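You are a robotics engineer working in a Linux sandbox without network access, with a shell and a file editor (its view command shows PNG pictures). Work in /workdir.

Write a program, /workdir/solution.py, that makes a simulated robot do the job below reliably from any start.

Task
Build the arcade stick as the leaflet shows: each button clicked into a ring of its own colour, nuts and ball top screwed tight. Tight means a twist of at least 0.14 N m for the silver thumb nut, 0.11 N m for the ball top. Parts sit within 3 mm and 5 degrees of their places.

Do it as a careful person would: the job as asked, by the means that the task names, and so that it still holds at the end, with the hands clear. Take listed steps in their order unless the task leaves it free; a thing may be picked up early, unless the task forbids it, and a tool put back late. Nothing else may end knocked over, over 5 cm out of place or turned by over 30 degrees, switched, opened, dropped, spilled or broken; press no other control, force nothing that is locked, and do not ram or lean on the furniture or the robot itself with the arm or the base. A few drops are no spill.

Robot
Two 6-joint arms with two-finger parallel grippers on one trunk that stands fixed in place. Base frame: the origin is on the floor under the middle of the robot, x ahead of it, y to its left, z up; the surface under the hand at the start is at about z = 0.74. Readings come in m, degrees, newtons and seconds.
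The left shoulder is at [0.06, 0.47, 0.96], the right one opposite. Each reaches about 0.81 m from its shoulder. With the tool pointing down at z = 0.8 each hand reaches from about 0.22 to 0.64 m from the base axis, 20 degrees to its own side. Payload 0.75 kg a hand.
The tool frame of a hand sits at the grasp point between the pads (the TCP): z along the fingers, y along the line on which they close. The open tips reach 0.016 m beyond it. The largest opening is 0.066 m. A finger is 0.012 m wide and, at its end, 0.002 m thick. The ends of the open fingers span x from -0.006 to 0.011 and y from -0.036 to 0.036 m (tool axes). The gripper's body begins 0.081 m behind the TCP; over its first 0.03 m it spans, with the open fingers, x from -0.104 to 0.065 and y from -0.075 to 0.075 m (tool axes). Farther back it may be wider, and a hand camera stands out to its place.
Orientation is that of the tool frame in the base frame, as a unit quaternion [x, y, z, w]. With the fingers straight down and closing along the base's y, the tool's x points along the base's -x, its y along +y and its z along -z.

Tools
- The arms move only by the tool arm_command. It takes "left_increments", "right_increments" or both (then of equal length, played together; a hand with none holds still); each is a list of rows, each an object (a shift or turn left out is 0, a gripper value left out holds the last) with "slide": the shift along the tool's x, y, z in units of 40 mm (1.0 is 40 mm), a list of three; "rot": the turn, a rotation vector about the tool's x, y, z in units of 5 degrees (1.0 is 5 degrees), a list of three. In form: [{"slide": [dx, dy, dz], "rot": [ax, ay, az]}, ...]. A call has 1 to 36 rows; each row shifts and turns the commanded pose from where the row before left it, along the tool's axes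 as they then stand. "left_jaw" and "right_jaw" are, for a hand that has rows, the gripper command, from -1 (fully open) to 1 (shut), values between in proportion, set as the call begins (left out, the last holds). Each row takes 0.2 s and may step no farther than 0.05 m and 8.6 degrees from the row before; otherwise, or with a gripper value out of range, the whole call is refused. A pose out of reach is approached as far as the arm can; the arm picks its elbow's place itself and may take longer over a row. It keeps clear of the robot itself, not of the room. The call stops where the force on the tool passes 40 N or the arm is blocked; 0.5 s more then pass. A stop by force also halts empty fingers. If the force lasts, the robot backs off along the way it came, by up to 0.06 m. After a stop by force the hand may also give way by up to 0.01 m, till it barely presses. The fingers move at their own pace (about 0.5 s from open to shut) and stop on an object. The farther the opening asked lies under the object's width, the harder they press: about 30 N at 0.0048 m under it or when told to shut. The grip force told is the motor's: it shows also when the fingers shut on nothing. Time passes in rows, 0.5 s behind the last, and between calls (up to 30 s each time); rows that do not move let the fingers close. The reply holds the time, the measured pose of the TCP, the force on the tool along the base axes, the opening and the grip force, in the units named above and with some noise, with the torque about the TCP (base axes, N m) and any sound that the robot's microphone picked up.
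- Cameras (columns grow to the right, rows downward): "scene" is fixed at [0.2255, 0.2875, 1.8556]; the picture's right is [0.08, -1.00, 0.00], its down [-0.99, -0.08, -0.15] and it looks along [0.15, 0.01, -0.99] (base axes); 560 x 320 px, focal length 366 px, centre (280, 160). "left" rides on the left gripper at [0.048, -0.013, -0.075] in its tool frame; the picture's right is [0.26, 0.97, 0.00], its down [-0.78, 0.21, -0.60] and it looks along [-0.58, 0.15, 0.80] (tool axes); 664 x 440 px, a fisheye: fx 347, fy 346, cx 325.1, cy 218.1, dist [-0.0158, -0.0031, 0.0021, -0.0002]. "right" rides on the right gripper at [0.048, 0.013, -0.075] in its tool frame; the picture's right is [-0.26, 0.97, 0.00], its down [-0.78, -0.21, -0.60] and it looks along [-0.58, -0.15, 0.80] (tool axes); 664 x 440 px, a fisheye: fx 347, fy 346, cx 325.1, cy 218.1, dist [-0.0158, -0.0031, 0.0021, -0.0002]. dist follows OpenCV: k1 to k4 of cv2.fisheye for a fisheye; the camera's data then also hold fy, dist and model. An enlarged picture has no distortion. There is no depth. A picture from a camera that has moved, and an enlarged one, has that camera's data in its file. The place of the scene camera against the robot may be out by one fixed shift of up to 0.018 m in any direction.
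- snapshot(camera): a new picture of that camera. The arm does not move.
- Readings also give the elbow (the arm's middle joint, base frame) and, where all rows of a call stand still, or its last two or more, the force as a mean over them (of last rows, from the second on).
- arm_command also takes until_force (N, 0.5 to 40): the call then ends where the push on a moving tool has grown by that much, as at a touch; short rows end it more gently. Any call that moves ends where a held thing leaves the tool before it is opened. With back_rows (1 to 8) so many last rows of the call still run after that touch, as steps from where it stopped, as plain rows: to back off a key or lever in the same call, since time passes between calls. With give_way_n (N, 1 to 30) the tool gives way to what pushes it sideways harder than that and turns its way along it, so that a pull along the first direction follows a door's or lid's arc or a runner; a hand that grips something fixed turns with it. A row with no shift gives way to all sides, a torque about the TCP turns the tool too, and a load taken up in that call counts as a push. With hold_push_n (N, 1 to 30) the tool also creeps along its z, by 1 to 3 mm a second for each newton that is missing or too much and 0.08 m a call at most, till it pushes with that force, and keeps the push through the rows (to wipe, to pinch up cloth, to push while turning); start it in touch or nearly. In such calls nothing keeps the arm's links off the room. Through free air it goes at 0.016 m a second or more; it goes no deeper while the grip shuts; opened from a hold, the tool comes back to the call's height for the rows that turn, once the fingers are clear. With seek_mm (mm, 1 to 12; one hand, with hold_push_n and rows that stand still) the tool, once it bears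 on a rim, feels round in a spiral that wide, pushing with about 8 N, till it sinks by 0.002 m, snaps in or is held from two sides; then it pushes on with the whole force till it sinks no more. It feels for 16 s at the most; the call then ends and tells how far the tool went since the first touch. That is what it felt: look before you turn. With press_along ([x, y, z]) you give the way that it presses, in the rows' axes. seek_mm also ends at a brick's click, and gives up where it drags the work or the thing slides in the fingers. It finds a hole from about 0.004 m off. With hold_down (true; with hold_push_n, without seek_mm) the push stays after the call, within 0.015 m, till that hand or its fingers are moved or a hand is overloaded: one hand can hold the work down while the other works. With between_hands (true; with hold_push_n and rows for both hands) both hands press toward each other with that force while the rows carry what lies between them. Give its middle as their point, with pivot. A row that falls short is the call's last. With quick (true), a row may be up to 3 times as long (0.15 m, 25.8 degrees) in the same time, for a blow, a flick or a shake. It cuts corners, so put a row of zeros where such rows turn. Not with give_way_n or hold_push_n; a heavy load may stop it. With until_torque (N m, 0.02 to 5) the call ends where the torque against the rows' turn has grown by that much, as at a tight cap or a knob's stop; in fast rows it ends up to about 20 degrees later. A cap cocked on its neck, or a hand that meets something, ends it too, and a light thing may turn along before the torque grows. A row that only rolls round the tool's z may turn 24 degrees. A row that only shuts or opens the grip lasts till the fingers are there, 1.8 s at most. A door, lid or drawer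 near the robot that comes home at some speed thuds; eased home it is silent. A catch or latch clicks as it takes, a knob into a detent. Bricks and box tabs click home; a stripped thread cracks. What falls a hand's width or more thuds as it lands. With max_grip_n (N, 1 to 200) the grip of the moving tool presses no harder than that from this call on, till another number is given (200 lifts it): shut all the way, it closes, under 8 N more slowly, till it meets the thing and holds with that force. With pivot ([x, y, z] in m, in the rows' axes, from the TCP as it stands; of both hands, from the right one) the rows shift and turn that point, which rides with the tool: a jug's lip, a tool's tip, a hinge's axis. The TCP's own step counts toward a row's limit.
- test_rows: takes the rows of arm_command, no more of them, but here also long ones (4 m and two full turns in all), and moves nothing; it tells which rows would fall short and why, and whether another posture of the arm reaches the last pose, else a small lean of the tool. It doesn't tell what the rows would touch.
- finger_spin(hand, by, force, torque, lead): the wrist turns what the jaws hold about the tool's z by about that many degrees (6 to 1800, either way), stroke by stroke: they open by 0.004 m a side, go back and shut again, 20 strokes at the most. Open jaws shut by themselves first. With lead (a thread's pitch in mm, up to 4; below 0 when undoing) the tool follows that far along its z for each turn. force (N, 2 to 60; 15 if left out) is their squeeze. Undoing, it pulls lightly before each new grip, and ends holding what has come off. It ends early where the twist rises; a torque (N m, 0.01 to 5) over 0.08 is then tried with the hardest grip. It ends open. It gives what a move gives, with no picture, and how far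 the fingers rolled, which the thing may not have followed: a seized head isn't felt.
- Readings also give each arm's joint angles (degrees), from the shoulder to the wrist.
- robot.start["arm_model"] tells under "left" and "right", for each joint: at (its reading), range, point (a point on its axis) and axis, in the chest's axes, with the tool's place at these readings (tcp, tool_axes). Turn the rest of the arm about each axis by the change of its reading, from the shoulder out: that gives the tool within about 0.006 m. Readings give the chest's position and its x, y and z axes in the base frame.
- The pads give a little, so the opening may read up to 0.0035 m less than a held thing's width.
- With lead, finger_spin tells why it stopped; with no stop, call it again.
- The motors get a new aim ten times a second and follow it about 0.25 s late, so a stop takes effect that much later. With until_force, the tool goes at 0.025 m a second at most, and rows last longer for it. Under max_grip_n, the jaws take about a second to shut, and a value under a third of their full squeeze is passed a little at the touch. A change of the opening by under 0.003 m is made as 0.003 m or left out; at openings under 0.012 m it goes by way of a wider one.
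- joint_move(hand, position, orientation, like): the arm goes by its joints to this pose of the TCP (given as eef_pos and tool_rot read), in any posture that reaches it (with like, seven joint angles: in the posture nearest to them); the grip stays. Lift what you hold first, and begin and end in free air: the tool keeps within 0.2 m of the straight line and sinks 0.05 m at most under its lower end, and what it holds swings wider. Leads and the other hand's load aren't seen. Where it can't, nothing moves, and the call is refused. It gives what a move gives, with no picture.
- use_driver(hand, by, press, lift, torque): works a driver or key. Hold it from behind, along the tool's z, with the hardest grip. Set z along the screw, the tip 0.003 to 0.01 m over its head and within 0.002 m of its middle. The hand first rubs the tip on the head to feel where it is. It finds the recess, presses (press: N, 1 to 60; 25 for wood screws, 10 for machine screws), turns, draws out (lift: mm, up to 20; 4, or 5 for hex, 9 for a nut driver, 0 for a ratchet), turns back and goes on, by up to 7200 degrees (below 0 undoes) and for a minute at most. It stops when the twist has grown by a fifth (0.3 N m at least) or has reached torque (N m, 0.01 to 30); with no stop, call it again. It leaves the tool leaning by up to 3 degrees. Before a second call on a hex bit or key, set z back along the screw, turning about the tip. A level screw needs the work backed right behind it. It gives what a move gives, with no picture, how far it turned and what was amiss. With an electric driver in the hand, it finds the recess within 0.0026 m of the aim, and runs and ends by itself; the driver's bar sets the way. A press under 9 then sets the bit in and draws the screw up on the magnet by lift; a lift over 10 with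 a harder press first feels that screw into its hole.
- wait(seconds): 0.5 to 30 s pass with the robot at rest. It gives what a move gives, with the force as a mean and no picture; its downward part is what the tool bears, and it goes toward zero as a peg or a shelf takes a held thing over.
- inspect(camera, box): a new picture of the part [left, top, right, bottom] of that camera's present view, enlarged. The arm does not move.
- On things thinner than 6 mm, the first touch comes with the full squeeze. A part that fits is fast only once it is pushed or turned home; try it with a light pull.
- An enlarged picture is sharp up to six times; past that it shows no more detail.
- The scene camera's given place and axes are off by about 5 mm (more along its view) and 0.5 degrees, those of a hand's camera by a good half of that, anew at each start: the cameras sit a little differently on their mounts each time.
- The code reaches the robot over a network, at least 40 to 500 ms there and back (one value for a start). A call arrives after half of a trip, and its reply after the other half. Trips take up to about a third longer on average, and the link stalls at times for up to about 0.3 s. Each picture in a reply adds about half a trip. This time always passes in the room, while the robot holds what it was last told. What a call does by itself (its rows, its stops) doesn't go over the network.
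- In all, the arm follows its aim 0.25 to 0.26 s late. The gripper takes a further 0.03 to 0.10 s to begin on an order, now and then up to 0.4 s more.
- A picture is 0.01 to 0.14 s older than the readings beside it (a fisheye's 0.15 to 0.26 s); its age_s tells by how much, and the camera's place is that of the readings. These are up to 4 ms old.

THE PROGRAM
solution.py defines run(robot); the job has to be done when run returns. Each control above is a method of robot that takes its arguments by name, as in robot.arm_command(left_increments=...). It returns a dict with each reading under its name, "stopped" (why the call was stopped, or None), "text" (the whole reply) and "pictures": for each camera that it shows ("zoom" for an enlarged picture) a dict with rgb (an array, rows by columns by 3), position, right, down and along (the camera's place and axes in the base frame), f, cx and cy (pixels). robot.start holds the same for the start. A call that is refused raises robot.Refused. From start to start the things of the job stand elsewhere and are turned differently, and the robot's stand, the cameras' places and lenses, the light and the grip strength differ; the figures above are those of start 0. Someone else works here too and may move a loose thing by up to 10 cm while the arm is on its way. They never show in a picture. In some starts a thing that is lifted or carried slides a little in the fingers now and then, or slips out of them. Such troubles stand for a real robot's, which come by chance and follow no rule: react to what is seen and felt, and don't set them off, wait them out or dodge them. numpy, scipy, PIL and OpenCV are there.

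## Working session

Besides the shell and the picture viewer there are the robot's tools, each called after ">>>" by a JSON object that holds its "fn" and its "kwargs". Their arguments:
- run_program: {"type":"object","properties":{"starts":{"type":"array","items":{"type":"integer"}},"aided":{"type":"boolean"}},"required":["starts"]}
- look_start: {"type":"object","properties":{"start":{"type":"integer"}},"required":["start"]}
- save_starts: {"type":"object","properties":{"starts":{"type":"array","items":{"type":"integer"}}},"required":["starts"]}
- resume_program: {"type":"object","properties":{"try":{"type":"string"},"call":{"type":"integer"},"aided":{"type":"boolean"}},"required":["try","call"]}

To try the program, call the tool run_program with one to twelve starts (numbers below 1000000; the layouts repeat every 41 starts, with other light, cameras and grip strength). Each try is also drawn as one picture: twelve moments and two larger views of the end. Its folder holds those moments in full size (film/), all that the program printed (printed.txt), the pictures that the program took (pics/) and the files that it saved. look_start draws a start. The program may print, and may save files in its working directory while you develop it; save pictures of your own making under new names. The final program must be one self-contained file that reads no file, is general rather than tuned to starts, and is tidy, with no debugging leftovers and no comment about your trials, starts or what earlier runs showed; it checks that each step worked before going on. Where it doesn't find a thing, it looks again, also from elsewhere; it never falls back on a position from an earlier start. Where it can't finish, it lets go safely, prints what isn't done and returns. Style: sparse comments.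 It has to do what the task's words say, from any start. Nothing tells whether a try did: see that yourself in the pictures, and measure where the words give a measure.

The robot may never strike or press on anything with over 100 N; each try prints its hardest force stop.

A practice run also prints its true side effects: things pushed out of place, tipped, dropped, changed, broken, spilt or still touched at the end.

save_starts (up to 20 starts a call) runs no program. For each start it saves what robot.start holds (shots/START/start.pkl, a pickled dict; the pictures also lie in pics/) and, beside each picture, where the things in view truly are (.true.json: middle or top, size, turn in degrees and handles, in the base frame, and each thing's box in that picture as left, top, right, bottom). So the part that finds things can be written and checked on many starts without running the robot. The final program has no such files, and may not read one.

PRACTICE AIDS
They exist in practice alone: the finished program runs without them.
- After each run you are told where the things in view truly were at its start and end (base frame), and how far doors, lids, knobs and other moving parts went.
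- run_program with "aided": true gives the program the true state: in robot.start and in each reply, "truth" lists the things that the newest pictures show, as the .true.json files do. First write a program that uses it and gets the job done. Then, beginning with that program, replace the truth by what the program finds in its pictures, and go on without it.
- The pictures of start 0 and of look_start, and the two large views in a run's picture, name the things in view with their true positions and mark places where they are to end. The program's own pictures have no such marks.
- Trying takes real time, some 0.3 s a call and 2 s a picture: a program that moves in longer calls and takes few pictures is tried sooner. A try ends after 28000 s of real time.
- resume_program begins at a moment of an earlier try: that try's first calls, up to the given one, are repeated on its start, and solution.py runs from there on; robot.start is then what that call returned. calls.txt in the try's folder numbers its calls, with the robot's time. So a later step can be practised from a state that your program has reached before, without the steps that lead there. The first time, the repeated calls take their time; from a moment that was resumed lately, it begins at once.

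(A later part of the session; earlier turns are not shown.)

```bash
cd /workdir; ls; ls src dev; wc -l src/*.py
```

```text
__pycache__
dev
pics
runs
shots
solution.py
src
start0
dev:
_tmp.py
an8.pkl
an8.py
an8b.py
an8c.py
an8d.py
an8e.py
an9.py
an9b.py
ba.py
ba0.pkl
ba1.pkl
ba2.py
ba3.pkl
ba3.py
ba4.py
bal.py
base0.py
build.sh
cal0.py
calv.py
core.py
err0.pkl
finger.py
fit1.py
fric.py
fric2.py
logged.py
mock.py
mont.py
mounts.pkl
py
show.py
t_1.py
t_err.py
t_servo.py
t_servo2.py
t_stair.py
t_survey.py
util.py

src:
a_geom.py
b_view.py
c_models.py
d_kin.py
e_arm.py
f_bench.py
g_find.py
h_handle.py
  120 src/a_geom.py
  312 src/b_view.py
  125 src/c_models.py
  190 src/d_kin.py
  186 src/e_arm.py
  213 src/f_bench.py
   21 src/g_find.py
  222 src/h_handle.py
 1389 total
```

```bash
cd /workdir; cat src/a_geom.py src/b_view.py
```

```text
"""Builds the arcade stick with two soft arms, guided by model fits in the cameras' pictures."""
import functools
import itertools

import cv2
import numpy as np
from scipy.linalg import block_diag
from scipy.spatial import ConvexHull
from scipy.spatial.transform import Rotation

MM = 1e-3
DEG = np.pi / 180
UP = np.array([0.0, 0.0, 1.0])
DOWN = np.diag([-1.0, 1.0, -1.0])
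HANDS = ("left", "right")


# ---------------------------------------------------------------- geometry

def unit(v):
    v = np.asarray(v, float)
    return v / np.maximum(np.linalg.norm(v, axis=-1, keepdims=True), 1e-12)


def norm(v):
    return float(np.linalg.norm(v))


def rot(vector):
    return cv2.Rodrigues(np.asarray(vector, float))[0]


def rotvec(R):
    return Rotation.from_matrix(R[:3, :3]).as_rotvec()


def rot_y(a):
    c, s = np.cos(a), np.sin(a)
    return np.array([[c, 0, s], [0, 1, 0], [-s, 0, c]])


def rot_z(a):
    c, s = np.cos(a), np.sin(a)
    return np.array([[c, -s, 0], [s, c, 0], [0, 0, 1]])


def wrap(a, period=2 * np.pi):
    return (a + period / 2) % period - period / 2


def frame(p=(0, 0, 0), R=None):
    T = np.eye(4)
    T[:3, 3] = p
    if R is not None:
        T[:3, :3] = R
    return T


def inv(T):
    return frame(-T[:3, :3].T @ T[:3, 3], T[:3, :3].T)


def apply(T, P):
    return np.asarray(P, float) @ T[:3, :3].T + T[:3, 3]


def nudged(T, step):
    """T shifted by step[:3] and turned about its own origin by step[3:], in outer axes."""
    return frame(T[:3, 3] + step[:3], rot(step[3:]) @ T[:3, :3])


def gap(T, T0):
    """The step that nudges T0 onto T."""
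    return np.r_[T[:3, 3] - T0[:3, 3], rotvec(T[:3, :3] @ T0[:3, :3].T)]


def lifted(T, height):
    return frame(T[:3, 3] + height * UP, T[:3, :3])


def yaw_of(T):
    return np.arctan2(T[1, 0] - T[0, 1], T[0, 0] + T[1, 1])


def tilt_of(T):
    return np.arccos(np.clip(T[2, 2], -1, 1))


def swing(a, b):
    """The shortest rotation that takes direction a to direction b."""
    axis = np.cross(a, b)
    if norm(axis) < 1e-9:
        axis = np.cross(a, [0.36, 0.48, 0.8])
    return rot(unit(axis) * np.arctan2(norm(np.cross(a, b)), np.dot(a, b)))


def skew(v):
    return np.array([[0, -v[2], v[1]], [v[2], 0, -v[0]], [-v[1], v[0], 0]])


def spread(*sigmas):
    return np.diag(np.square(sigmas))


def camera_frame(picture):
    axes = np.c_[picture["right"], picture["down"], picture["along"]]
    return frame(picture["position"], Rotation.from_matrix(axes).as_matrix())


def tool_frame(reply, hand):
    return frame(reply[hand + "_eef_pos"], Rotation.from_quat(reply[hand + "_tool_rot"]).as_matrix())


def ring(count):
    a = np.arange(count) * 2 * np.pi / count
    return np.c_[np.cos(a), np.sin(a), np.zeros(count)]


def grid(*axes):
    return np.array(list(itertools.product(*axes)), float)


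# ---------------------------------------------------------------- pictures and model fits

class View:
    """A picture, its lens, the camera's place T and the solids that may block its sight."""

    def __init__(self, picture, T, blockers=()):
        self.rgb = np.asarray(picture["rgb"])
        self.T = T
        self.blockers = list(blockers)
        self.size = np.array(self.rgb.shape[1::-1])
        self.focal = np.array([picture["f"], picture.get("fy", picture["f"])], float)
        self.centre = np.array([picture["cx"], picture["cy"]], float) - 0.5
        self.dist = np.asarray(picture["dist"], float) if picture.get("model") == "fisheye" else None
        self.blurs = {}

    @property
    def eye(self):
        return self.T[:3, 3]

    def warp(self, angle):
        return angle * np.polyval(np.r_[self.dist[::-1], 1.0], angle * angle)

    def project(self, P):
        q = (np.asarray(P, float) - self.eye) @ self.T[:3, :3]
        if self.dist is None:
            return self.centre + self.focal * q[..., :2] / np.maximum(q[..., 2:], 1e-4)
        r = np.hypot(q[..., 0], q[..., 1]) + 1e-12
        return self.centre + self.focal * q[..., :2] * (self.warp(np.arctan2(r, q[..., 2])) / r)[..., None]

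    def rays(self, uv):
        xy = (np.asarray(uv, float) - self.centre) / self.focal
        depth = np.ones(xy.shape[:-1])
        if self.dist is not None:
            r = np.linalg.norm(xy, axis=-1) + 1e-12
            angle = r
            for _ in range(3):
                angle = angle + r - self.warp(angle)
            depth = r / np.tan(angle)
        return unit(np.concatenate([xy, depth[..., None]], -1)) @ self.T[:3, :3].T

    def on_level(self, uv, z):
        rays = self.rays(uv)
        return self.eye + rays * ((z - self.eye[2]) / np.minimum(rays[..., 2:], -1e-3))

    def scale(self, point):
        """Pixels per metre at a point."""
        return self.focal[0] / norm(point - self.eye)

    def box_round(self, point, size):
        half = np.clip(size / 2 * self.scale(point), 12, self.size[1] / 2 - 1)
        middle = np.clip(self.project(point), half, self.size - 1 - half)
        return np.round(np.r_[middle - half, middle + half]).astype(int).tolist()

    def inside(self, uv, margin=3):
        ok = np.all((uv > margin) & (uv < self.size - 1 - margin), -1)
        if self.dist is not None:
            ok &= np.linalg.norm(uv - self.size / 2, axis=-1) < 0.53 * self.size[0]
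        return ok

    def sees(self, P):
        ok = self.inside(self.project(P))
        for shape, T in self.blockers:
            back = inv(T)
            ok[ok] = ~shape.hides(apply(back, self.eye), apply(back, P[ok]))
        return ok

    def sample(self, uv, blur=1.0):
        blur = 2 ** (round(2 * np.log2(max(blur, 0.7))) / 2)
        if blur not in self.blurs:
            self.blurs[blur] = cv2.GaussianBlur(self.rgb.astype(np.float32), (0, 0), blur)
        flat = np.asarray(uv, np.float32).reshape(-1, 2)
        rows = np.resize(flat, (len(flat) // 512 + 1, 512, 2))
        out = cv2.remap(self.blurs[blur], rows, None, cv2.INTER_LINEAR, borderMode=cv2.BORDER_REPLICATE)
        return out.reshape(-1, 3)[:len(flat)].reshape(np.shape(uv)[:-1] + (3,))

    def edges_across(self, uv, normal, reach, polarity, keep=3):
        """Offsets along each normal to the strongest edges within reach, and their contrasts."""
        step = max(1.0, reach / 8)
        count = int(np.ceil(reach / step)) + 2
        along = normal[:, ::-1] * [1, -1]
        taps = (uv[:, None, None] + normal[:, None, None] * (np.arange(-count, count + 1) * step)[:, None, None]
                + along[:, None, None] * (np.arange(-2, 3) * 1.3 * step)[:, None])
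        colour = np.sqrt(self.sample(taps, 0.9 * step) + 6)
        across = (colour[:, 2:] - colour[:, :-2]).mean(2)
        sideways = (colour[:, 1:-1, 3:] - colour[:, 1:-1, :2]).mean(2) * 2 / 3.9
        strength = np.linalg.norm(across, axis=-1)
        mid, before, after = strength[:, 1:-1], strength[:, :-2], strength[:, 2:]
        contrast = mid - 1.5 * np.linalg.norm(sideways, axis=-1)[:, 1:-1]
        wrong_way = polarity[:, None] * across.sum(-1)[:, 1:-1] > 0
        contrast[(mid < before) | (mid <= after) | wrong_way] = 0
        fine = 0.5 * (before - after) / np.minimum(before - 2 * mid + after, -1e-6)
        offsets = (np.arange(2 - count, count - 1) + np.clip(fine, -0.5, 0.5)) * step
        best = np.argsort(-contrast, 1)[:, :keep]
        return np.take_along_axis(offsets, best, 1), np.maximum(np.take_along_axis(contrast, best, 1), 0)


class Hull:
    """A convex solid, from its corners in mm."""

    def __init__(self, corners):
        self.corners = np.asarray(corners, float) * MM
        planes = np.unique(ConvexHull(self.corners).equations.round(7), axis=0)
        self.normals, self.offsets = planes[:, :3], planes[:, 3]

    def hides(self, eye, P, skin):
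        start = P @ self.normals.T + self.offsets + skin
        rate = (eye - P) @ self.normals.T
        t = -start / np.where(np.abs(rate) < 1e-12, 1e-12, rate)
        enter = np.where(rate < 0, t, 0).max(1, initial=0)
        return enter < np.where(rate < 0, 1, t).min(1, initial=1)


class Shape:
    """Edges and solids of a rigid thing, given in mm in its own axes.

    Every edge sample has a direction to the outside and a polarity: 1 where the inside is known
    to be the brighter side, -1 where it is the darker one, else 0."""

    def __init__(self, pitch=2.0, skin=0.15):
        self.pitch, self.skin = pitch, skin * MM
        self.solids, self.rounds, self.balls = [], [], []
        self.samples = np.zeros((0, 10))

    def add(self, points, tangents, outward, polarity):
        block = np.zeros((len(points), 10))
        block[:, :3], block[:, 3:6], block[:, 6:9], block[:, 9] = points * MM, tangents, outward, polarity
        self.samples = np.vstack([self.samples, block])
        return self

    def line(self, a, b, outward=(0, 0, 0), polarity=0):
        a, b = np.array(a, float), np.array(b, float)
        count = max(1, round(norm(b - a) / self.pitch))
        return self.add(a + np.outer((np.arange(count) + 0.5) / count, b - a), unit(b - a), outward, polarity)

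    def rect(self, x, y, z, polarity=0):
        for side, out in enumerate((-1, 1)):
            self.line((x[side], y[0], z), (x[side], y[1], z), (out, 0, 0), polarity)
            self.line((x[0], y[side], z), (x[1], y[side], z), (0, out, 0), polarity)
        return self

    def block(self, x, y, z):
        self.solids.append(Hull(grid(x, y, z)))
        return self

    def box(self, x, y, z, foot=True):
        for a, b in itertools.product(x, y):
            self.line((a, b, z[0]), (a, b, z[1]))
        if foot:
            self.rect(x, y, z[0])
        return self.rect(x, y, z[1]).block(x, y, z)

    def circle(self, radius, z, at=(0, 0), polarity=0):
        out = ring(max(12, round(2 * np.pi * radius / self.pitch)))
        return self.add(out * radius + (*at, z), np.cross(UP, out), out, polarity)

    def cylinder(self, radius, z, at=(0, 0), rims=(0, 1), top_radius=None):
        radii = (radius, top_radius or radius)
        self.solids.append(Hull(np.vstack([ring(24) * r + (*at, h) for r, h in zip(radii, z)])))
        self.rounds.append((np.array(radii) * MM, np.array(z) * MM, np.array([*at, 0]) * MM))
        for end in rims:
            self.circle(radii[end], z[end], at)
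        return self

    def ball(self, radius, z):
        self.balls.append((radius * MM, z * MM * UP))
        self.solids.append(Hull(np.vstack([(ring(12) * np.cos(a) + np.sin(a) * UP) * radius + z * UP
                                           for a in np.linspace(-1.4, 1.4, 7)])))
        return self

    def hides(self, eye, P):
        hidden = np.zeros(len(P), bool)
        for solid in self.solids:
            hidden |= solid.hides(eye, P, self.skin)
        return hidden

    def outline(self, eye):
        """The edge samples that an eye at this place can see."""
        parts = [self.samples]
        for radii, z, at in self.rounds:
            flat = (eye - at) * [1, 1, 0]
            count = max(2, round((z[1] - z[0]) / MM / self.pitch))
            share = (np.arange(count) + 0.5) / count
            cosine = (radii[0] + (radii[1] - radii[0]) * (eye[2] - z[0]) / (z[1] - z[0])) / max(norm(flat), 1e-6)
            for side in (-1, 1) if abs(cosine) < 0.9 else ():
                out = rot_z(side * np.arccos(cosine)) @ unit(flat)
                a, b = (at + out * r + h * UP for r, h in zip(radii, z))
                parts.append(np.c_[a + np.outer(share, b - a), np.tile([*unit(b - a), *out, 0], (count, 1))])
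        for radius, at in self.balls:
            towards, sine = unit(eye - at), radius / norm(eye - at)
            out = ring(round(2 * np.pi * radius / MM / self.pitch)) @ swing(UP, towards).T
            points = at + radius * (sine * towards + np.sqrt(1 - sine ** 2) * out)
            parts.append(np.c_[points, np.cross(towards, out), out, np.zeros(len(out))])
        samples = np.vstack(parts)
        return samples[~self.hides(eye, samples[:, :3])]


class Fit:
    """A shape's fitted place, what the picture told about it, and the share of its edges found."""

    def __init__(self, T, information=None, score=0.0, count=0):
        self.T, self.score, self.count = T, score, count
        self.information = np.zeros((6, 6)) if information is None else information


def visible_edges(view, shape, T):
    samples = shape.outline(apply(inv(T), view.eye))
    samples = samples[view.sees(apply(T, samples[:, :3]))]
    P = apply(T, samples[:, :3])
    uv = view.project(P)
    tangent = view.project(P + 1e-4 * samples[:, 3:6] @ T[:3, :3].T) - uv
    normal = unit(tangent[:, ::-1] * [1, -1])
    outward = np.sum((view.project(P + 1e-4 * samples[:, 6:9] @ T[:3, :3].T) - uv) * normal, 1)
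    return samples[:, :3], uv, normal, samples[:, 9] * np.sign(outward)


def fit_shape(view, shape, T, covariance, reach, prior=None):
    """Moves a shape from T onto the picture's edges, searching `reach` metres to either side."""
    prior = T if prior is None else prior
    stiffness = np.linalg.inv(covariance)
    scale = view.scale(T[:3, 3])
    noise = max(0.6, 0.12 * MM * scale)
    reach, finest = reach * scale, 4 * noise
    reaches = [max(reach * 0.6 ** k, finest) for k in range(max(0, int(np.log(reach / finest) / 0.51)) + 3)]
    for reach in reaches:
        points, uv, normal, polarity = visible_edges(view, shape, T)
        if len(points) < 8:
            return Fit(T)
        offsets, contrast = view.edges_across(uv, normal, reach, polarity)
        trust = np.clip((contrast - 0.06) / 0.35, 0, 1) * (0.5 + 0.5 * contrast / (contrast.max(1, keepdims=True) + 1e-6))
        rows = np.arange(len(points))
        for width in (0.6 * reach, 0.4 * reach, 0.3 * reach):
            P = apply(T, points)
            now = view.project(P)
            misses = offsets - np.sum((now - uv) * normal, 1)[:, None]
            weights = trust / (1 + (misses / width) ** 2) ** 2
            pick = weights.argmax(1)
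            miss, weight = misses[rows, pick], weights[rows, pick]
            slope = np.stack([np.sum((view.project(P + 1e-5 * e) - now) * normal, 1) for e in np.eye(3)], 1) / 1e-5
            J = np.c_[slope, np.cross(P - T[:3, 3], slope)]
            weighted = J.T * weight / (width ** 2 * max(1.0, len(points) / 60))
            information = weighted @ J
            T = nudged(T, np.linalg.solve(information + stiffness, weighted @ miss - stiffness @ gap(T, prior)))
    return Fit(T, information, float(weight.mean()), len(points))


def best_fit(view, shape, starts, covariance, reach, good=0.7, tries=8):
    """The best fit from any of the starts, shaken out of near misses along its least certain directions."""
    def merit(fit):
        return fit.score * np.sqrt(fit.count)

    best, prior = max(((fit_shape(view, shape, T, covariance, reach), T) for T in starts), key=lambda f: merit(f[0]))
    random, points = np.random.default_rng(0), shape.samples[::7, :3]
    for _ in range(tries if len(points) else 0):
        if best.score > good or not best.count:
            break
        step = np.linalg.cholesky(np.linalg.inv(best.information + np.linalg.inv(covariance))) @ random.normal(size=6)
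        moves = view.project(apply(nudged(best.T, step), points)) - view.project(apply(best.T, points))
        size = np.sqrt(np.mean(moves ** 2) * 2) / view.scale(best.T[:3, 3])
        shaken = nudged(best.T, step * min(reach, 0.004) * 0.75 / size)
        best = max(best, fit_shape(view, shape, shaken, covariance, min(reach, 0.004), prior), key=merit)
    return best


class Plan:
    """A picture laid flat on the level of a point, `half` metres to each side, for template searches."""

    def __init__(self, view, middle, half, grain):
        self.view, self.grain = view, grain
        self.shape = tuple(2 * np.ceil(np.broadcast_to(half, 2) / grain).astype(int) + 1)
        self.origin = middle - np.r_[np.array(self.shape) // 2 * grain, 0]
        self.points = self.origin + grain * np.stack([*np.indices(self.shape), np.zeros(self.shape)], -1)
        self.rgb = view.sample(view.project(self.points), 0.5 * grain * view.scale(middle))
        coarse = self.points[::3, ::3]
        seen = view.sees(coarse.reshape(-1, 3)).reshape(coarse.shape[:2]).astype(np.uint8)
        self.seen = cv2.erode(cv2.resize(seen, self.shape[::-1], interpolation=cv2.INTER_NEAREST), np.ones((5, 5))) > 0
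        self.responses = None

    def edge_responses(self):
        if self.responses is None:
            dx, dy = np.gradient(cv2.GaussianBlur(np.sqrt(self.rgb + 6), (0, 0), 0.8), axis=(0, 1))
            across = np.array([np.linalg.norm(dx * c + dy * s, axis=-1) for c, s, _ in ring(16)[:8]], np.float32)
            strength = np.clip((2 * across - 2.5 * np.roll(across, 4, 0) - 0.08) / 0.5, 0, 1)
            strength = np.array([cv2.GaussianBlur(cv2.dilate(s, np.ones((3, 3))), (0, 0), 0.8) for s in strength])
            self.responses = (strength - 0.5 * strength.mean(0)) * self.seen
        return self.responses

    def match(self, shape, T):
        """For each cell, how well the edges of a shape that is turned like T and stands there agree."""
        samples = shape.outline(apply(inv(T), self.view.eye))
        samples = samples[::len(samples) // 250 + 1]
        rays = [apply(T, samples[:, :3] + d * samples[:, 3:6]) - self.view.eye for d in (0, 1e-4)]
        a, b = (self.view.eye + r * (self.origin[2] - self.view.eye[2]) / r[:, 2:] for r in rays)
        bins = np.round(np.arctan2(b[:, 0] - a[:, 0], a[:, 1] - b[:, 1]) * 8 / np.pi).astype(int) % 8
        cells = np.round((a - T[:3, 3])[:, :2] / self.grain).astype(int)
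        pad = np.abs(cells).max()
        responses = np.pad(self.edge_responses(), ((0, 0), (pad, pad), (pad, pad)))
        total = np.zeros(self.shape, np.float32)
        for k, (i, j) in zip(bins, cells + pad):
            total += responses[k, i:i + self.shape[0], j:j + self.shape[1]]
        return total / len(cells)

    def best_places(self, shape, poses, span, count=3):
        """The best few of the poses, each shifted on the level by up to `span`."""
        found = []
        for T in poses:
            score = self.match(shape, T)
            score[np.linalg.norm(self.points[..., :2] - T[:2, 3], axis=-1) > span] = 0
            peaks = np.argwhere((score >= cv2.dilate(score, np.ones((7, 7)))) & (score > 0.6 * score.max()))
            found += [(score[i, j], frame([*self.points[i, j, :2], T[2, 3]], T[:3, :3])) for i, j in peaks]
        return [T for _, T in sorted(found, key=lambda item: -item[0])[:count]]
```

```bash
cd /workdir; cat src/c_models.py src/d_kin.py
```

```text
# ---------------------------------------------------------------- the hand and the parts (mm)

FINGER_TIP = [(8.6, 0, 16), (-1.35, 0, 16), (8.6, 2, 16), (-1.35, 2, 16)]
FINGER_WAIST = [(15.8, 3.6, -20), (-14.2, 3.6, -20), (15.8, 17.8, -20), (-14.2, 17.8, -20)]
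FINGER_BASE = [(x, y, z) for x, z in ((16, -20), (-15, -20), (28, -33), (32, -45), (30, -81), (-30, -81))
               for y in (4 - z / 20, 28)]


def fingers(width, grow=0.0):
    """The two fingers at an opening, in the tool's axes."""
    shape = Shape(pitch=1.0, skin=0.15 - grow)
    for side in (-1, 1):
        def at(points):
            return (np.array(points, float) + (0, width / MM / 2, 0)) * (1, side, 1)
        shape.solids += [Hull(at(FINGER_TIP + FINGER_WAIST)), Hull(at(FINGER_BASE))]
        near, far, outer, far_base, outer_base = at(FINGER_TIP[:3] + [(-21.3, 5.56, -40), FINGER_WAIST[2]])
        shape.line(near, far, (0, -side, 0), -1).line(far, far_base, (0, -side, 0), -1)
        shape.line(outer, outer_base, (1, 0, 1), -1)
    return shape


@functools.lru_cache(maxsize=64)
def hand_points(width):
    """Points all over the fingers and the near side of the hand, in the tool's axes."""
    parts = [grid(range(-104, 66, 12), range(-75, 76, 15), [-81]), grid(range(42, 91, 12), range(-36, 37, 12), [-58]),
             grid([-140, 90], range(-40, 41, 20), [-150])]
    for z in (16, 12, 8, 3, -3, -10, -17, -25, -33, -42, -52, -65):
        back, front, inner, outer = (np.interp(-z, (-16, 20, 45, 81), values) for values in (
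            (-1.4, -14.2, -23, -30), (8.6, 15.8, 32, 32), (0, 3.6, 6, 8), (2, 17.8, 28, 42)))
        across = np.linspace(inner, outer, 3) + width / MM / 2
        parts.append(grid(np.linspace(back, front, 5), np.r_[across, -across], [z]))
    return np.vstack(parts) * MM


RIM, FLOOR, PANEL_TOP = 50, 4, 54
STUDS = [(-66, 116), (66, 116), (-66, -116), (66, -116)]
SHAFT, WEIGHT_SEAT, BOARD_SEAT = (0, 78), (-33, -40), (34, -40)
RINGS = [(15, 16), (-27, 16), (25, -22), (-17, -22), (25, -60), (-17, -60), (19, -98), (-23, -98)]


def rib(shape, a, b, inward, top, thickness, bevel):
    """A white rib on the case's floor, from the line a-b of its inner face."""
    a, b, inward = (np.array([*v, 0.0]) for v in (a, b, inward))
    profile = [inward * u + UP * z for u, z in
               ((0, top - bevel), (-thickness, top), (-bevel, top), (0, FLOOR), (-thickness, FLOOR))]
    shape.solids.append(Hull([end + corner for end in (a, b) for corner in profile]))
    shape.line(a + profile[0], b + profile[0], inward, 1).line(a + profile[1], b + profile[1], -inward, 1)


def case_shape():
    shape = Shape(pitch=2.5).rect((-80, 80), (-130, 130), RIM).rect((-77, 77), (-127, 127), RIM)
    (px, py), (wx, wy), (bx, by) = SHAFT, WEIGHT_SEAT, BOARD_SEAT
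    for s in (-1, 1):
        shape.block((s * 80, s * 77), (-130, 130), (0, RIM)).block((-80, 80), (s * 130, s * 127), (0, RIM))
        rib(shape, (px + s * 26.4, py - 26.4), (px + s * 26.4, py + 26.4), (-s, 0), 16, 4.2, 2.1)
        rib(shape, (px - 26.4, py + s * 26.4), (px + 26.4, py + s * 26.4), (0, -s), 16, 4.2, 2.1)
        rib(shape, (wx - 17.6, wy + s * 55.6), (wx + 17.6, wy + s * 55.6), (0, -s), 9.8, 3.2, 1.6)
        rib(shape, (bx + s * 12, by - 20), (bx + s * 12, by + 20), (-s, 0), 7.7, 3, 0)
        shape.circle(5, 7.7, (bx, by + s * 33), 1)
        for t in (-1, 1):
            rib(shape, (wx + s * 17.6, wy + t * 20), (wx + s * 17.6, wy + t * 55.6), (-s, 0), 9.8, 3.2, 1.6)
            shape.line((s * 80, t * 130, 2), (s * 80, t * 130, RIM))
    for at in STUDS:
        shape.cylinder(3, (RIM, 65), at, rims=())
        shape.solids.append(Hull([(*(r[:2] * 7 + at), z) for r in ring(8) for z in (FLOOR, RIM)]))
    return shape


def panel_shape(bottom=0):
    top, outline = bottom + 4, ((-80, 80), (-130, 130))
    shape = Shape(pitch=2.5).rect(*outline, top, 1).rect(*outline, bottom)
    for at in RINGS:
        shape.circle(18.5, top, at, -1).circle(15.8, top, at, 1)
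    for at in STUDS:
        shape.circle(3.3, top, at, -1)
    return shape.circle(10, top, SHAFT, -1).block(*outline, (bottom, top))


def board_shape():
    shape = Shape(1).box((-40, 40), (-19, 19), (0, 1.6)).box((-22, 22), (-7, 7), (1.6, 14.6))
    return shape.rect((-19, 19), (-3, 3), 14.6, -1).circle(2.7, 1.6, (-33, 0)).circle(2.7, 1.6, (33, 0))


def lever_shape():
    shape = Shape(1).box((-26, 26), (-26, 26), (0, 32)).cylinder(11, (32, 42))
    return shape.cylinder(4.5, (42, 85), rims=(1,)).cylinder(3, (85, 93), rims=())


def button_shape():
    shape = Shape(0.8).cylinder(11.5, (0, 4), rims=(0,), top_radius=14).cylinder(14, (4, 20.4), rims=())
    return shape.cylinder(16.5, (20.4, 23.8)).cylinder(12.1, (23.8, 29.5))


class Kind:
    """A sort of part and how it is taken: where the pads touch, how far the tips go past that and the
    width between them (mm), in how many turns it looks alike, and the way the fingers close (degrees)."""

    def __init__(self, name, shape, touch, depth, width, turns=24, roll=0.0, mass=0.0, off_axis=2.5):
        self.name, self.shape, self.width, self.roll, self.mass = name, shape, width * MM, roll * DEG, mass
        self.touch, self.pad = np.array(touch) * MM, np.array([off_axis, 0, 16 - depth]) * MM
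        self.round = turns > 4
        self.turns = np.array([frame(R=rot_z(2 * np.pi * k / turns)) for k in range(turns)])
        self.corners = np.vstack([solid.corners for solid in shape.solids])
        self.radius, self.height = np.hypot(*self.corners.T[:2]).max(), self.corners[:, 2].max()
        self.reach = 0.0 if self.round else 0.7 * self.radius

    def grasp(self, pitch):
        """The tool's frame in the part's axes, leaning about the line on which the fingers close."""
        R = rot_z(self.roll) @ rot_y(pitch) @ DOWN
        return frame(self.touch - R @ self.pad, R)


CASE, LID = case_shape(), panel_shape(RIM)
PANEL = Kind("panel", panel_shape(), (-1, -3, 2), 8, 22, 1, -40.1, mass=0.2)
BOARD = Kind("board", board_shape(), (0, 0, 10), 4.5, 14, 2)
WEIGHT = Kind("weight", Shape(1.5).box((-55, 55), (-17, 17), (0, 16)), (0, 0, 10), 4, 34, 2, mass=0.47)
LEVER = Kind("lever unit", lever_shape(), (0, 0, 25), 5, 52, 4, mass=0.1)
NUT = Kind("nut", Shape(0.6).cylinder(7.6, (0, 4), rims=(0,)).cylinder(10.6, (4, 14)).circle(3.8, 14, polarity=-1),
           (0, 0, 9), 5, 21.2, off_axis=0)
BUTTON = Kind("button", button_shape(), (0, 0, 27), 2.7, 24.2, off_axis=3.3)
WASHER = Kind("washer", Shape(0.8).cylinder(20, (0, 3)).circle(5.4, 3), (0, 0, 1.5), 3, 40)
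SLEEVE = Kind("sleeve", Shape(0.5).cylinder(7.4, (0, 29)).circle(5.6, 29), (0, 0, 19), 5, 14.8)
BALL = Kind("ball top", Shape(0.8).ball(17.5, 16), (0, 0, 16), 8, 35, off_axis=0)


# ---------------------------------------------------------------- kinematics

class Chain:
    """The six joints of one arm: shoulder yaw and pitch, elbow, and a spherical wrist."""

    MOVING = [0, 1, 3, 4, 5, 6]

    def __init__(self, start, hand):
        model = start["arm_model"][hand]
        points, moving = np.array(model["point"]), self.MOVING
        self.name = hand
        self.side = np.sign(model["axis"][0][2])
        self.shoulder = points[1] + start["chest position"]
        self.limits = np.array(model["range"])[moving] * DEG
        q = np.array(model["at"])[moving] * DEG
        upper = (rot_z(self.side * q[0]) @ rot_y(q[1])).T @ (points[3] - points[1])
        self.upper = upper * [1, 0, 1]
        self.fore = norm(points[5] - points[3])
        self.hand = norm(model["tcp"] - points[5])

    def links(self, q):
        """The tool's frame, and a point on and the direction of each joint's axis."""
        s = self.side
        R1 = rot_z(s * q[0])
        elbow = self.shoulder + R1 @ rot_y(q[1]) @ self.upper
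        R3 = R1 @ rot_y(q[1] + q[2])
        wrist = elbow + self.fore * R3[:, 2]
        R5 = R3 @ rot_z(s * q[3]) @ rot_y(q[4])
        points = np.array([self.shoulder, self.shoulder, elbow, wrist, wrist, wrist])
        axes = np.array([s * UP, R1[:, 1], R1[:, 1], s * R3[:, 2], R5[:, 1], s * R5[:, 2]])
        return frame(wrist + self.hand * R5[:, 2], R5 @ rot_z(s * q[5])), points, axes

    def forward(self, q):
        return self.links(q)[0]

    def jacobian(self, q, point):
        _, points, axes = self.links(q)
        return np.vstack([np.cross(axes, point - points).T, axes.T])

    def read(self, reply):
        """The joint angles that best agree with both the angles and the pose in a reply."""
        q, T = np.array(reply[self.name + "_joint angles"])[self.MOVING] * DEG, tool_frame(reply, self.name)
        J = self.jacobian(q, T[:3, 3])
        weighted = J.T / np.repeat([0.1 * MM, 0.06 * DEG], 3) ** 2
        return q + np.linalg.solve(weighted @ J + np.eye(6) / (0.035 * DEG) ** 2, weighted @ gap(T, self.forward(q)))

    def gravity(self, q, load=0.0):
        """Rough torques that the links' weight and a load in kg put on the joints."""
        T, points, axes = self.links(q)
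        middles = np.array([points[1] + points[2], points[2] + points[3], points[3] + T[:3, 3], 2 * T[:3, 3]]) / 2
        masses = np.array([0.8, 0.9, 0.9, load]) * (np.arange(4) >= np.array([0, 0, 1, 1, 2, 2])[:, None])
        moments = masses @ middles - masses.sum(1)[:, None] * points
        return 9.81 * (axes[:, 1] * moments[:, 0] - axes[:, 0] * moments[:, 1])

    def inverse(self, T, spare=0.0):
        """Elbow-up joint angles for a pose; None where less than `spare` of the reach would be left."""
        d = T[:3, 3] - self.hand * T[:3, 2] - self.shoulder
        a, b, c = norm(self.upper), self.fore, norm(d)
        if spare and not 0.1 < c < a + b - spare:
            return None
        c = min(c, a + b - 1e-6)
        bend = np.arctan2(self.upper[0], self.upper[2])
        yaw = np.arctan2(d[1], d[0])
        pitch = np.arctan2(np.hypot(d[0], d[1]), d[2]) - np.arccos((a * a + c * c - b * b) / (2 * a * c)) - bend
        elbow = np.arccos((c * c - a * a - b * b) / (2 * a * b)) + bend
        W = (rot_z(yaw) @ rot_y(pitch + elbow)).T @ T[:3, :3]
        q = np.array([self.side * yaw, pitch, elbow, self.side * np.arctan2(W[1, 2], W[0, 2]),
                      np.arccos(np.clip(W[2, 2], -1, 1)), self.side * np.arctan2(W[2, 1], -W[2, 0])])
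        return q

    def between(self, q0, q1, shares):
        """Joint angles along a way that keeps the tool's height and its distance from the shoulder even."""
        ends = []
        for q in (q0, q1):
            T = self.forward(q)
            d = T[:3, 3] - self.shoulder
            azimuth = np.arctan2(d[1], d[0])
            ends.append(np.r_[azimuth, np.hypot(d[0], d[1]), d[2], rot_z(-azimuth) @ T[:3, 2], q[5]])
        way = []
        for share in shares:
            azimuth, radius, height, *axis, roll = ends[0] + share * (ends[1] - ends[0])
            R = rot_z(azimuth)
            T = frame(self.shoulder + R @ [radius, 0, height], R @ swing(-UP, unit(axis)) @ DOWN)
            way.append(np.r_[self.inverse(T)[:5], roll])
        return way

    def allows(self, q, spare):
        margin = 2 * DEG + spare * 3
        return bool(np.all((q > self.limits[:, 0] + margin) & (q < self.limits[:, 1] - margin)))


class Landmark:
    """A thing at rest whose place T is estimated along with the arms' errors."""

    def __init__(self, T, covariance):
        self.T, self.prior, self.stiffness = T, T, np.linalg.inv(covariance)


class Geometry:
    """Where an arm's tool and camera truly are for given joint readings."""

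    SPREAD = np.r_[3 * MM, 3 * MM, 3 * MM, np.array([0.5, 0.5, 0.1]) * DEG,
                   np.array([2, 1.5, 1.5, 4, 2, 2]) * DEG,
                   np.array([0.001, 0.08, 0.1, 0.4, 0.3, 0.001]) * DEG,
                   4 * MM, 4 * MM, 4 * MM, np.full(3, 0.3 * DEG)]

    def __init__(self, chain, mount):
        self.chain, self.given_mount = chain, mount
        self.set(np.zeros(24))

    def set(self, errors):
        self.errors = errors
        self.base = nudged(frame(self.chain.shoulder), errors[:6]) @ frame(-self.chain.shoulder)
        self.mount = nudged(self.given_mount, errors[18:])

    def true_joints(self, q, load):
        return q + self.errors[6:12] + self.errors[12:18] * self.chain.gravity(q, load)

    def tool(self, q, load=0.0):
        return self.base @ self.chain.forward(self.true_joints(q, load))

    def joints(self, T, load=0.0, spare=0.002):
        """The readings at which the tool is truly at T, or None."""
        q = self.chain.inverse(inv(self.base) @ T, spare)
        if q is not None:
            q = 2 * q - self.true_joints(q - self.errors[6:12], load) - self.errors[6:12]
            return q if self.chain.allows(q, spare) else None

    def slopes(self, q, load, point):
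        """How a place that is seen at a point shifts and turns with each error."""
        T, points, axes = self.chain.links(self.true_joints(q, load))

        def turns(directions, origins):
            return np.vstack([np.cross(directions, point - origins).T, directions.T])

        joints, shifts = turns(axes, points), np.eye(6)[:, :3]
        return np.hstack([shifts, turns(np.eye(3), points[0]), joints, joints * self.chain.gravity(q, load),
                          shifts @ T[:3, :3], turns(T[:3, :3].T, apply(T, self.mount[:3, 3]))])


class Calibration:
    """Least squares over all sightings for both arms' errors and the landmarks' places."""

    FLOOR = spread(*[0.25 * MM] * 3, *[0.08 * DEG] * 3)

    def __init__(self, geometries):
        self.geometries, self.landmarks, self.sightings = list(geometries), [], []
        self.covariance = np.diag(np.tile(Geometry.SPREAD, 2) ** 2)

    def add(self, geometry, view, fit, landmark=None):
        """Takes in a fit of a landmark or, without one, of the hand's own fingers."""
        floor = self.FLOOR * (1.0 if landmark else 0.1)
        information = fit.information @ np.linalg.inv(np.eye(6) + floor @ fit.information)
        self.sightings.append((geometry, view.posture, inv(view.T) @ fit.T, information, landmark))
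        if landmark and landmark not in self.landmarks:
            self.landmarks.append(landmark)
        for doubt in (0.0, 0.02, 0.05) if len(self.sightings) < 25 else (0.02,):
            self.improve(doubt)

    def columns(self, geometry, landmark=None):
        own = 24 * self.geometries.index(geometry) + np.arange(24)
        return np.r_[own, 48 + 6 * self.landmarks.index(landmark) + np.arange(6)] if landmark else own

    def improve(self, doubt):
        A = block_diag(*[np.diag(Geometry.SPREAD ** -2.0)] * 2, *[mark.stiffness for mark in self.landmarks])
        b = -A @ np.concatenate([g.errors for g in self.geometries] + [gap(m.T, m.prior) for m in self.landmarks])
        for geometry, posture, seen, information, landmark in self.sightings:
            tool = geometry.tool(*posture)
            apparent = tool @ geometry.mount @ seen
            miss, J = gap(apparent, landmark.T if landmark else tool), geometry.slopes(*posture, apparent[:3, 3])
            J = np.hstack([J, -np.eye(6)]) if landmark else J * (np.arange(24) >= 18)
            weighted = J.T @ information / (1 + doubt * miss @ information @ miss)
            columns = self.columns(geometry, landmark)
            A[np.ix_(columns, columns)] += weighted @ J
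            b[columns] -= weighted @ miss
        self.covariance = np.linalg.inv(A)
        step = self.covariance @ b
        for k, geometry in enumerate(self.geometries):
            geometry.set(geometry.errors + step[24 * k:24 * k + 24])
        for landmark, change in zip(self.landmarks, step[48:].reshape(-1, 6)):
            landmark.T = nudged(landmark.T, change)

    def doubt(self, geometry, posture, point, landmark=None):
        """The covariance of where something at a point will seem to be in that hand's picture."""
        J = geometry.slopes(*posture, point)
        landmark = landmark if landmark in self.landmarks else None
        J, columns = np.hstack([J, -np.eye(6)]) if landmark else J, self.columns(geometry, landmark)
        return J @ self.covariance[np.ix_(columns, columns)] @ J.T + 4 * self.FLOOR
```

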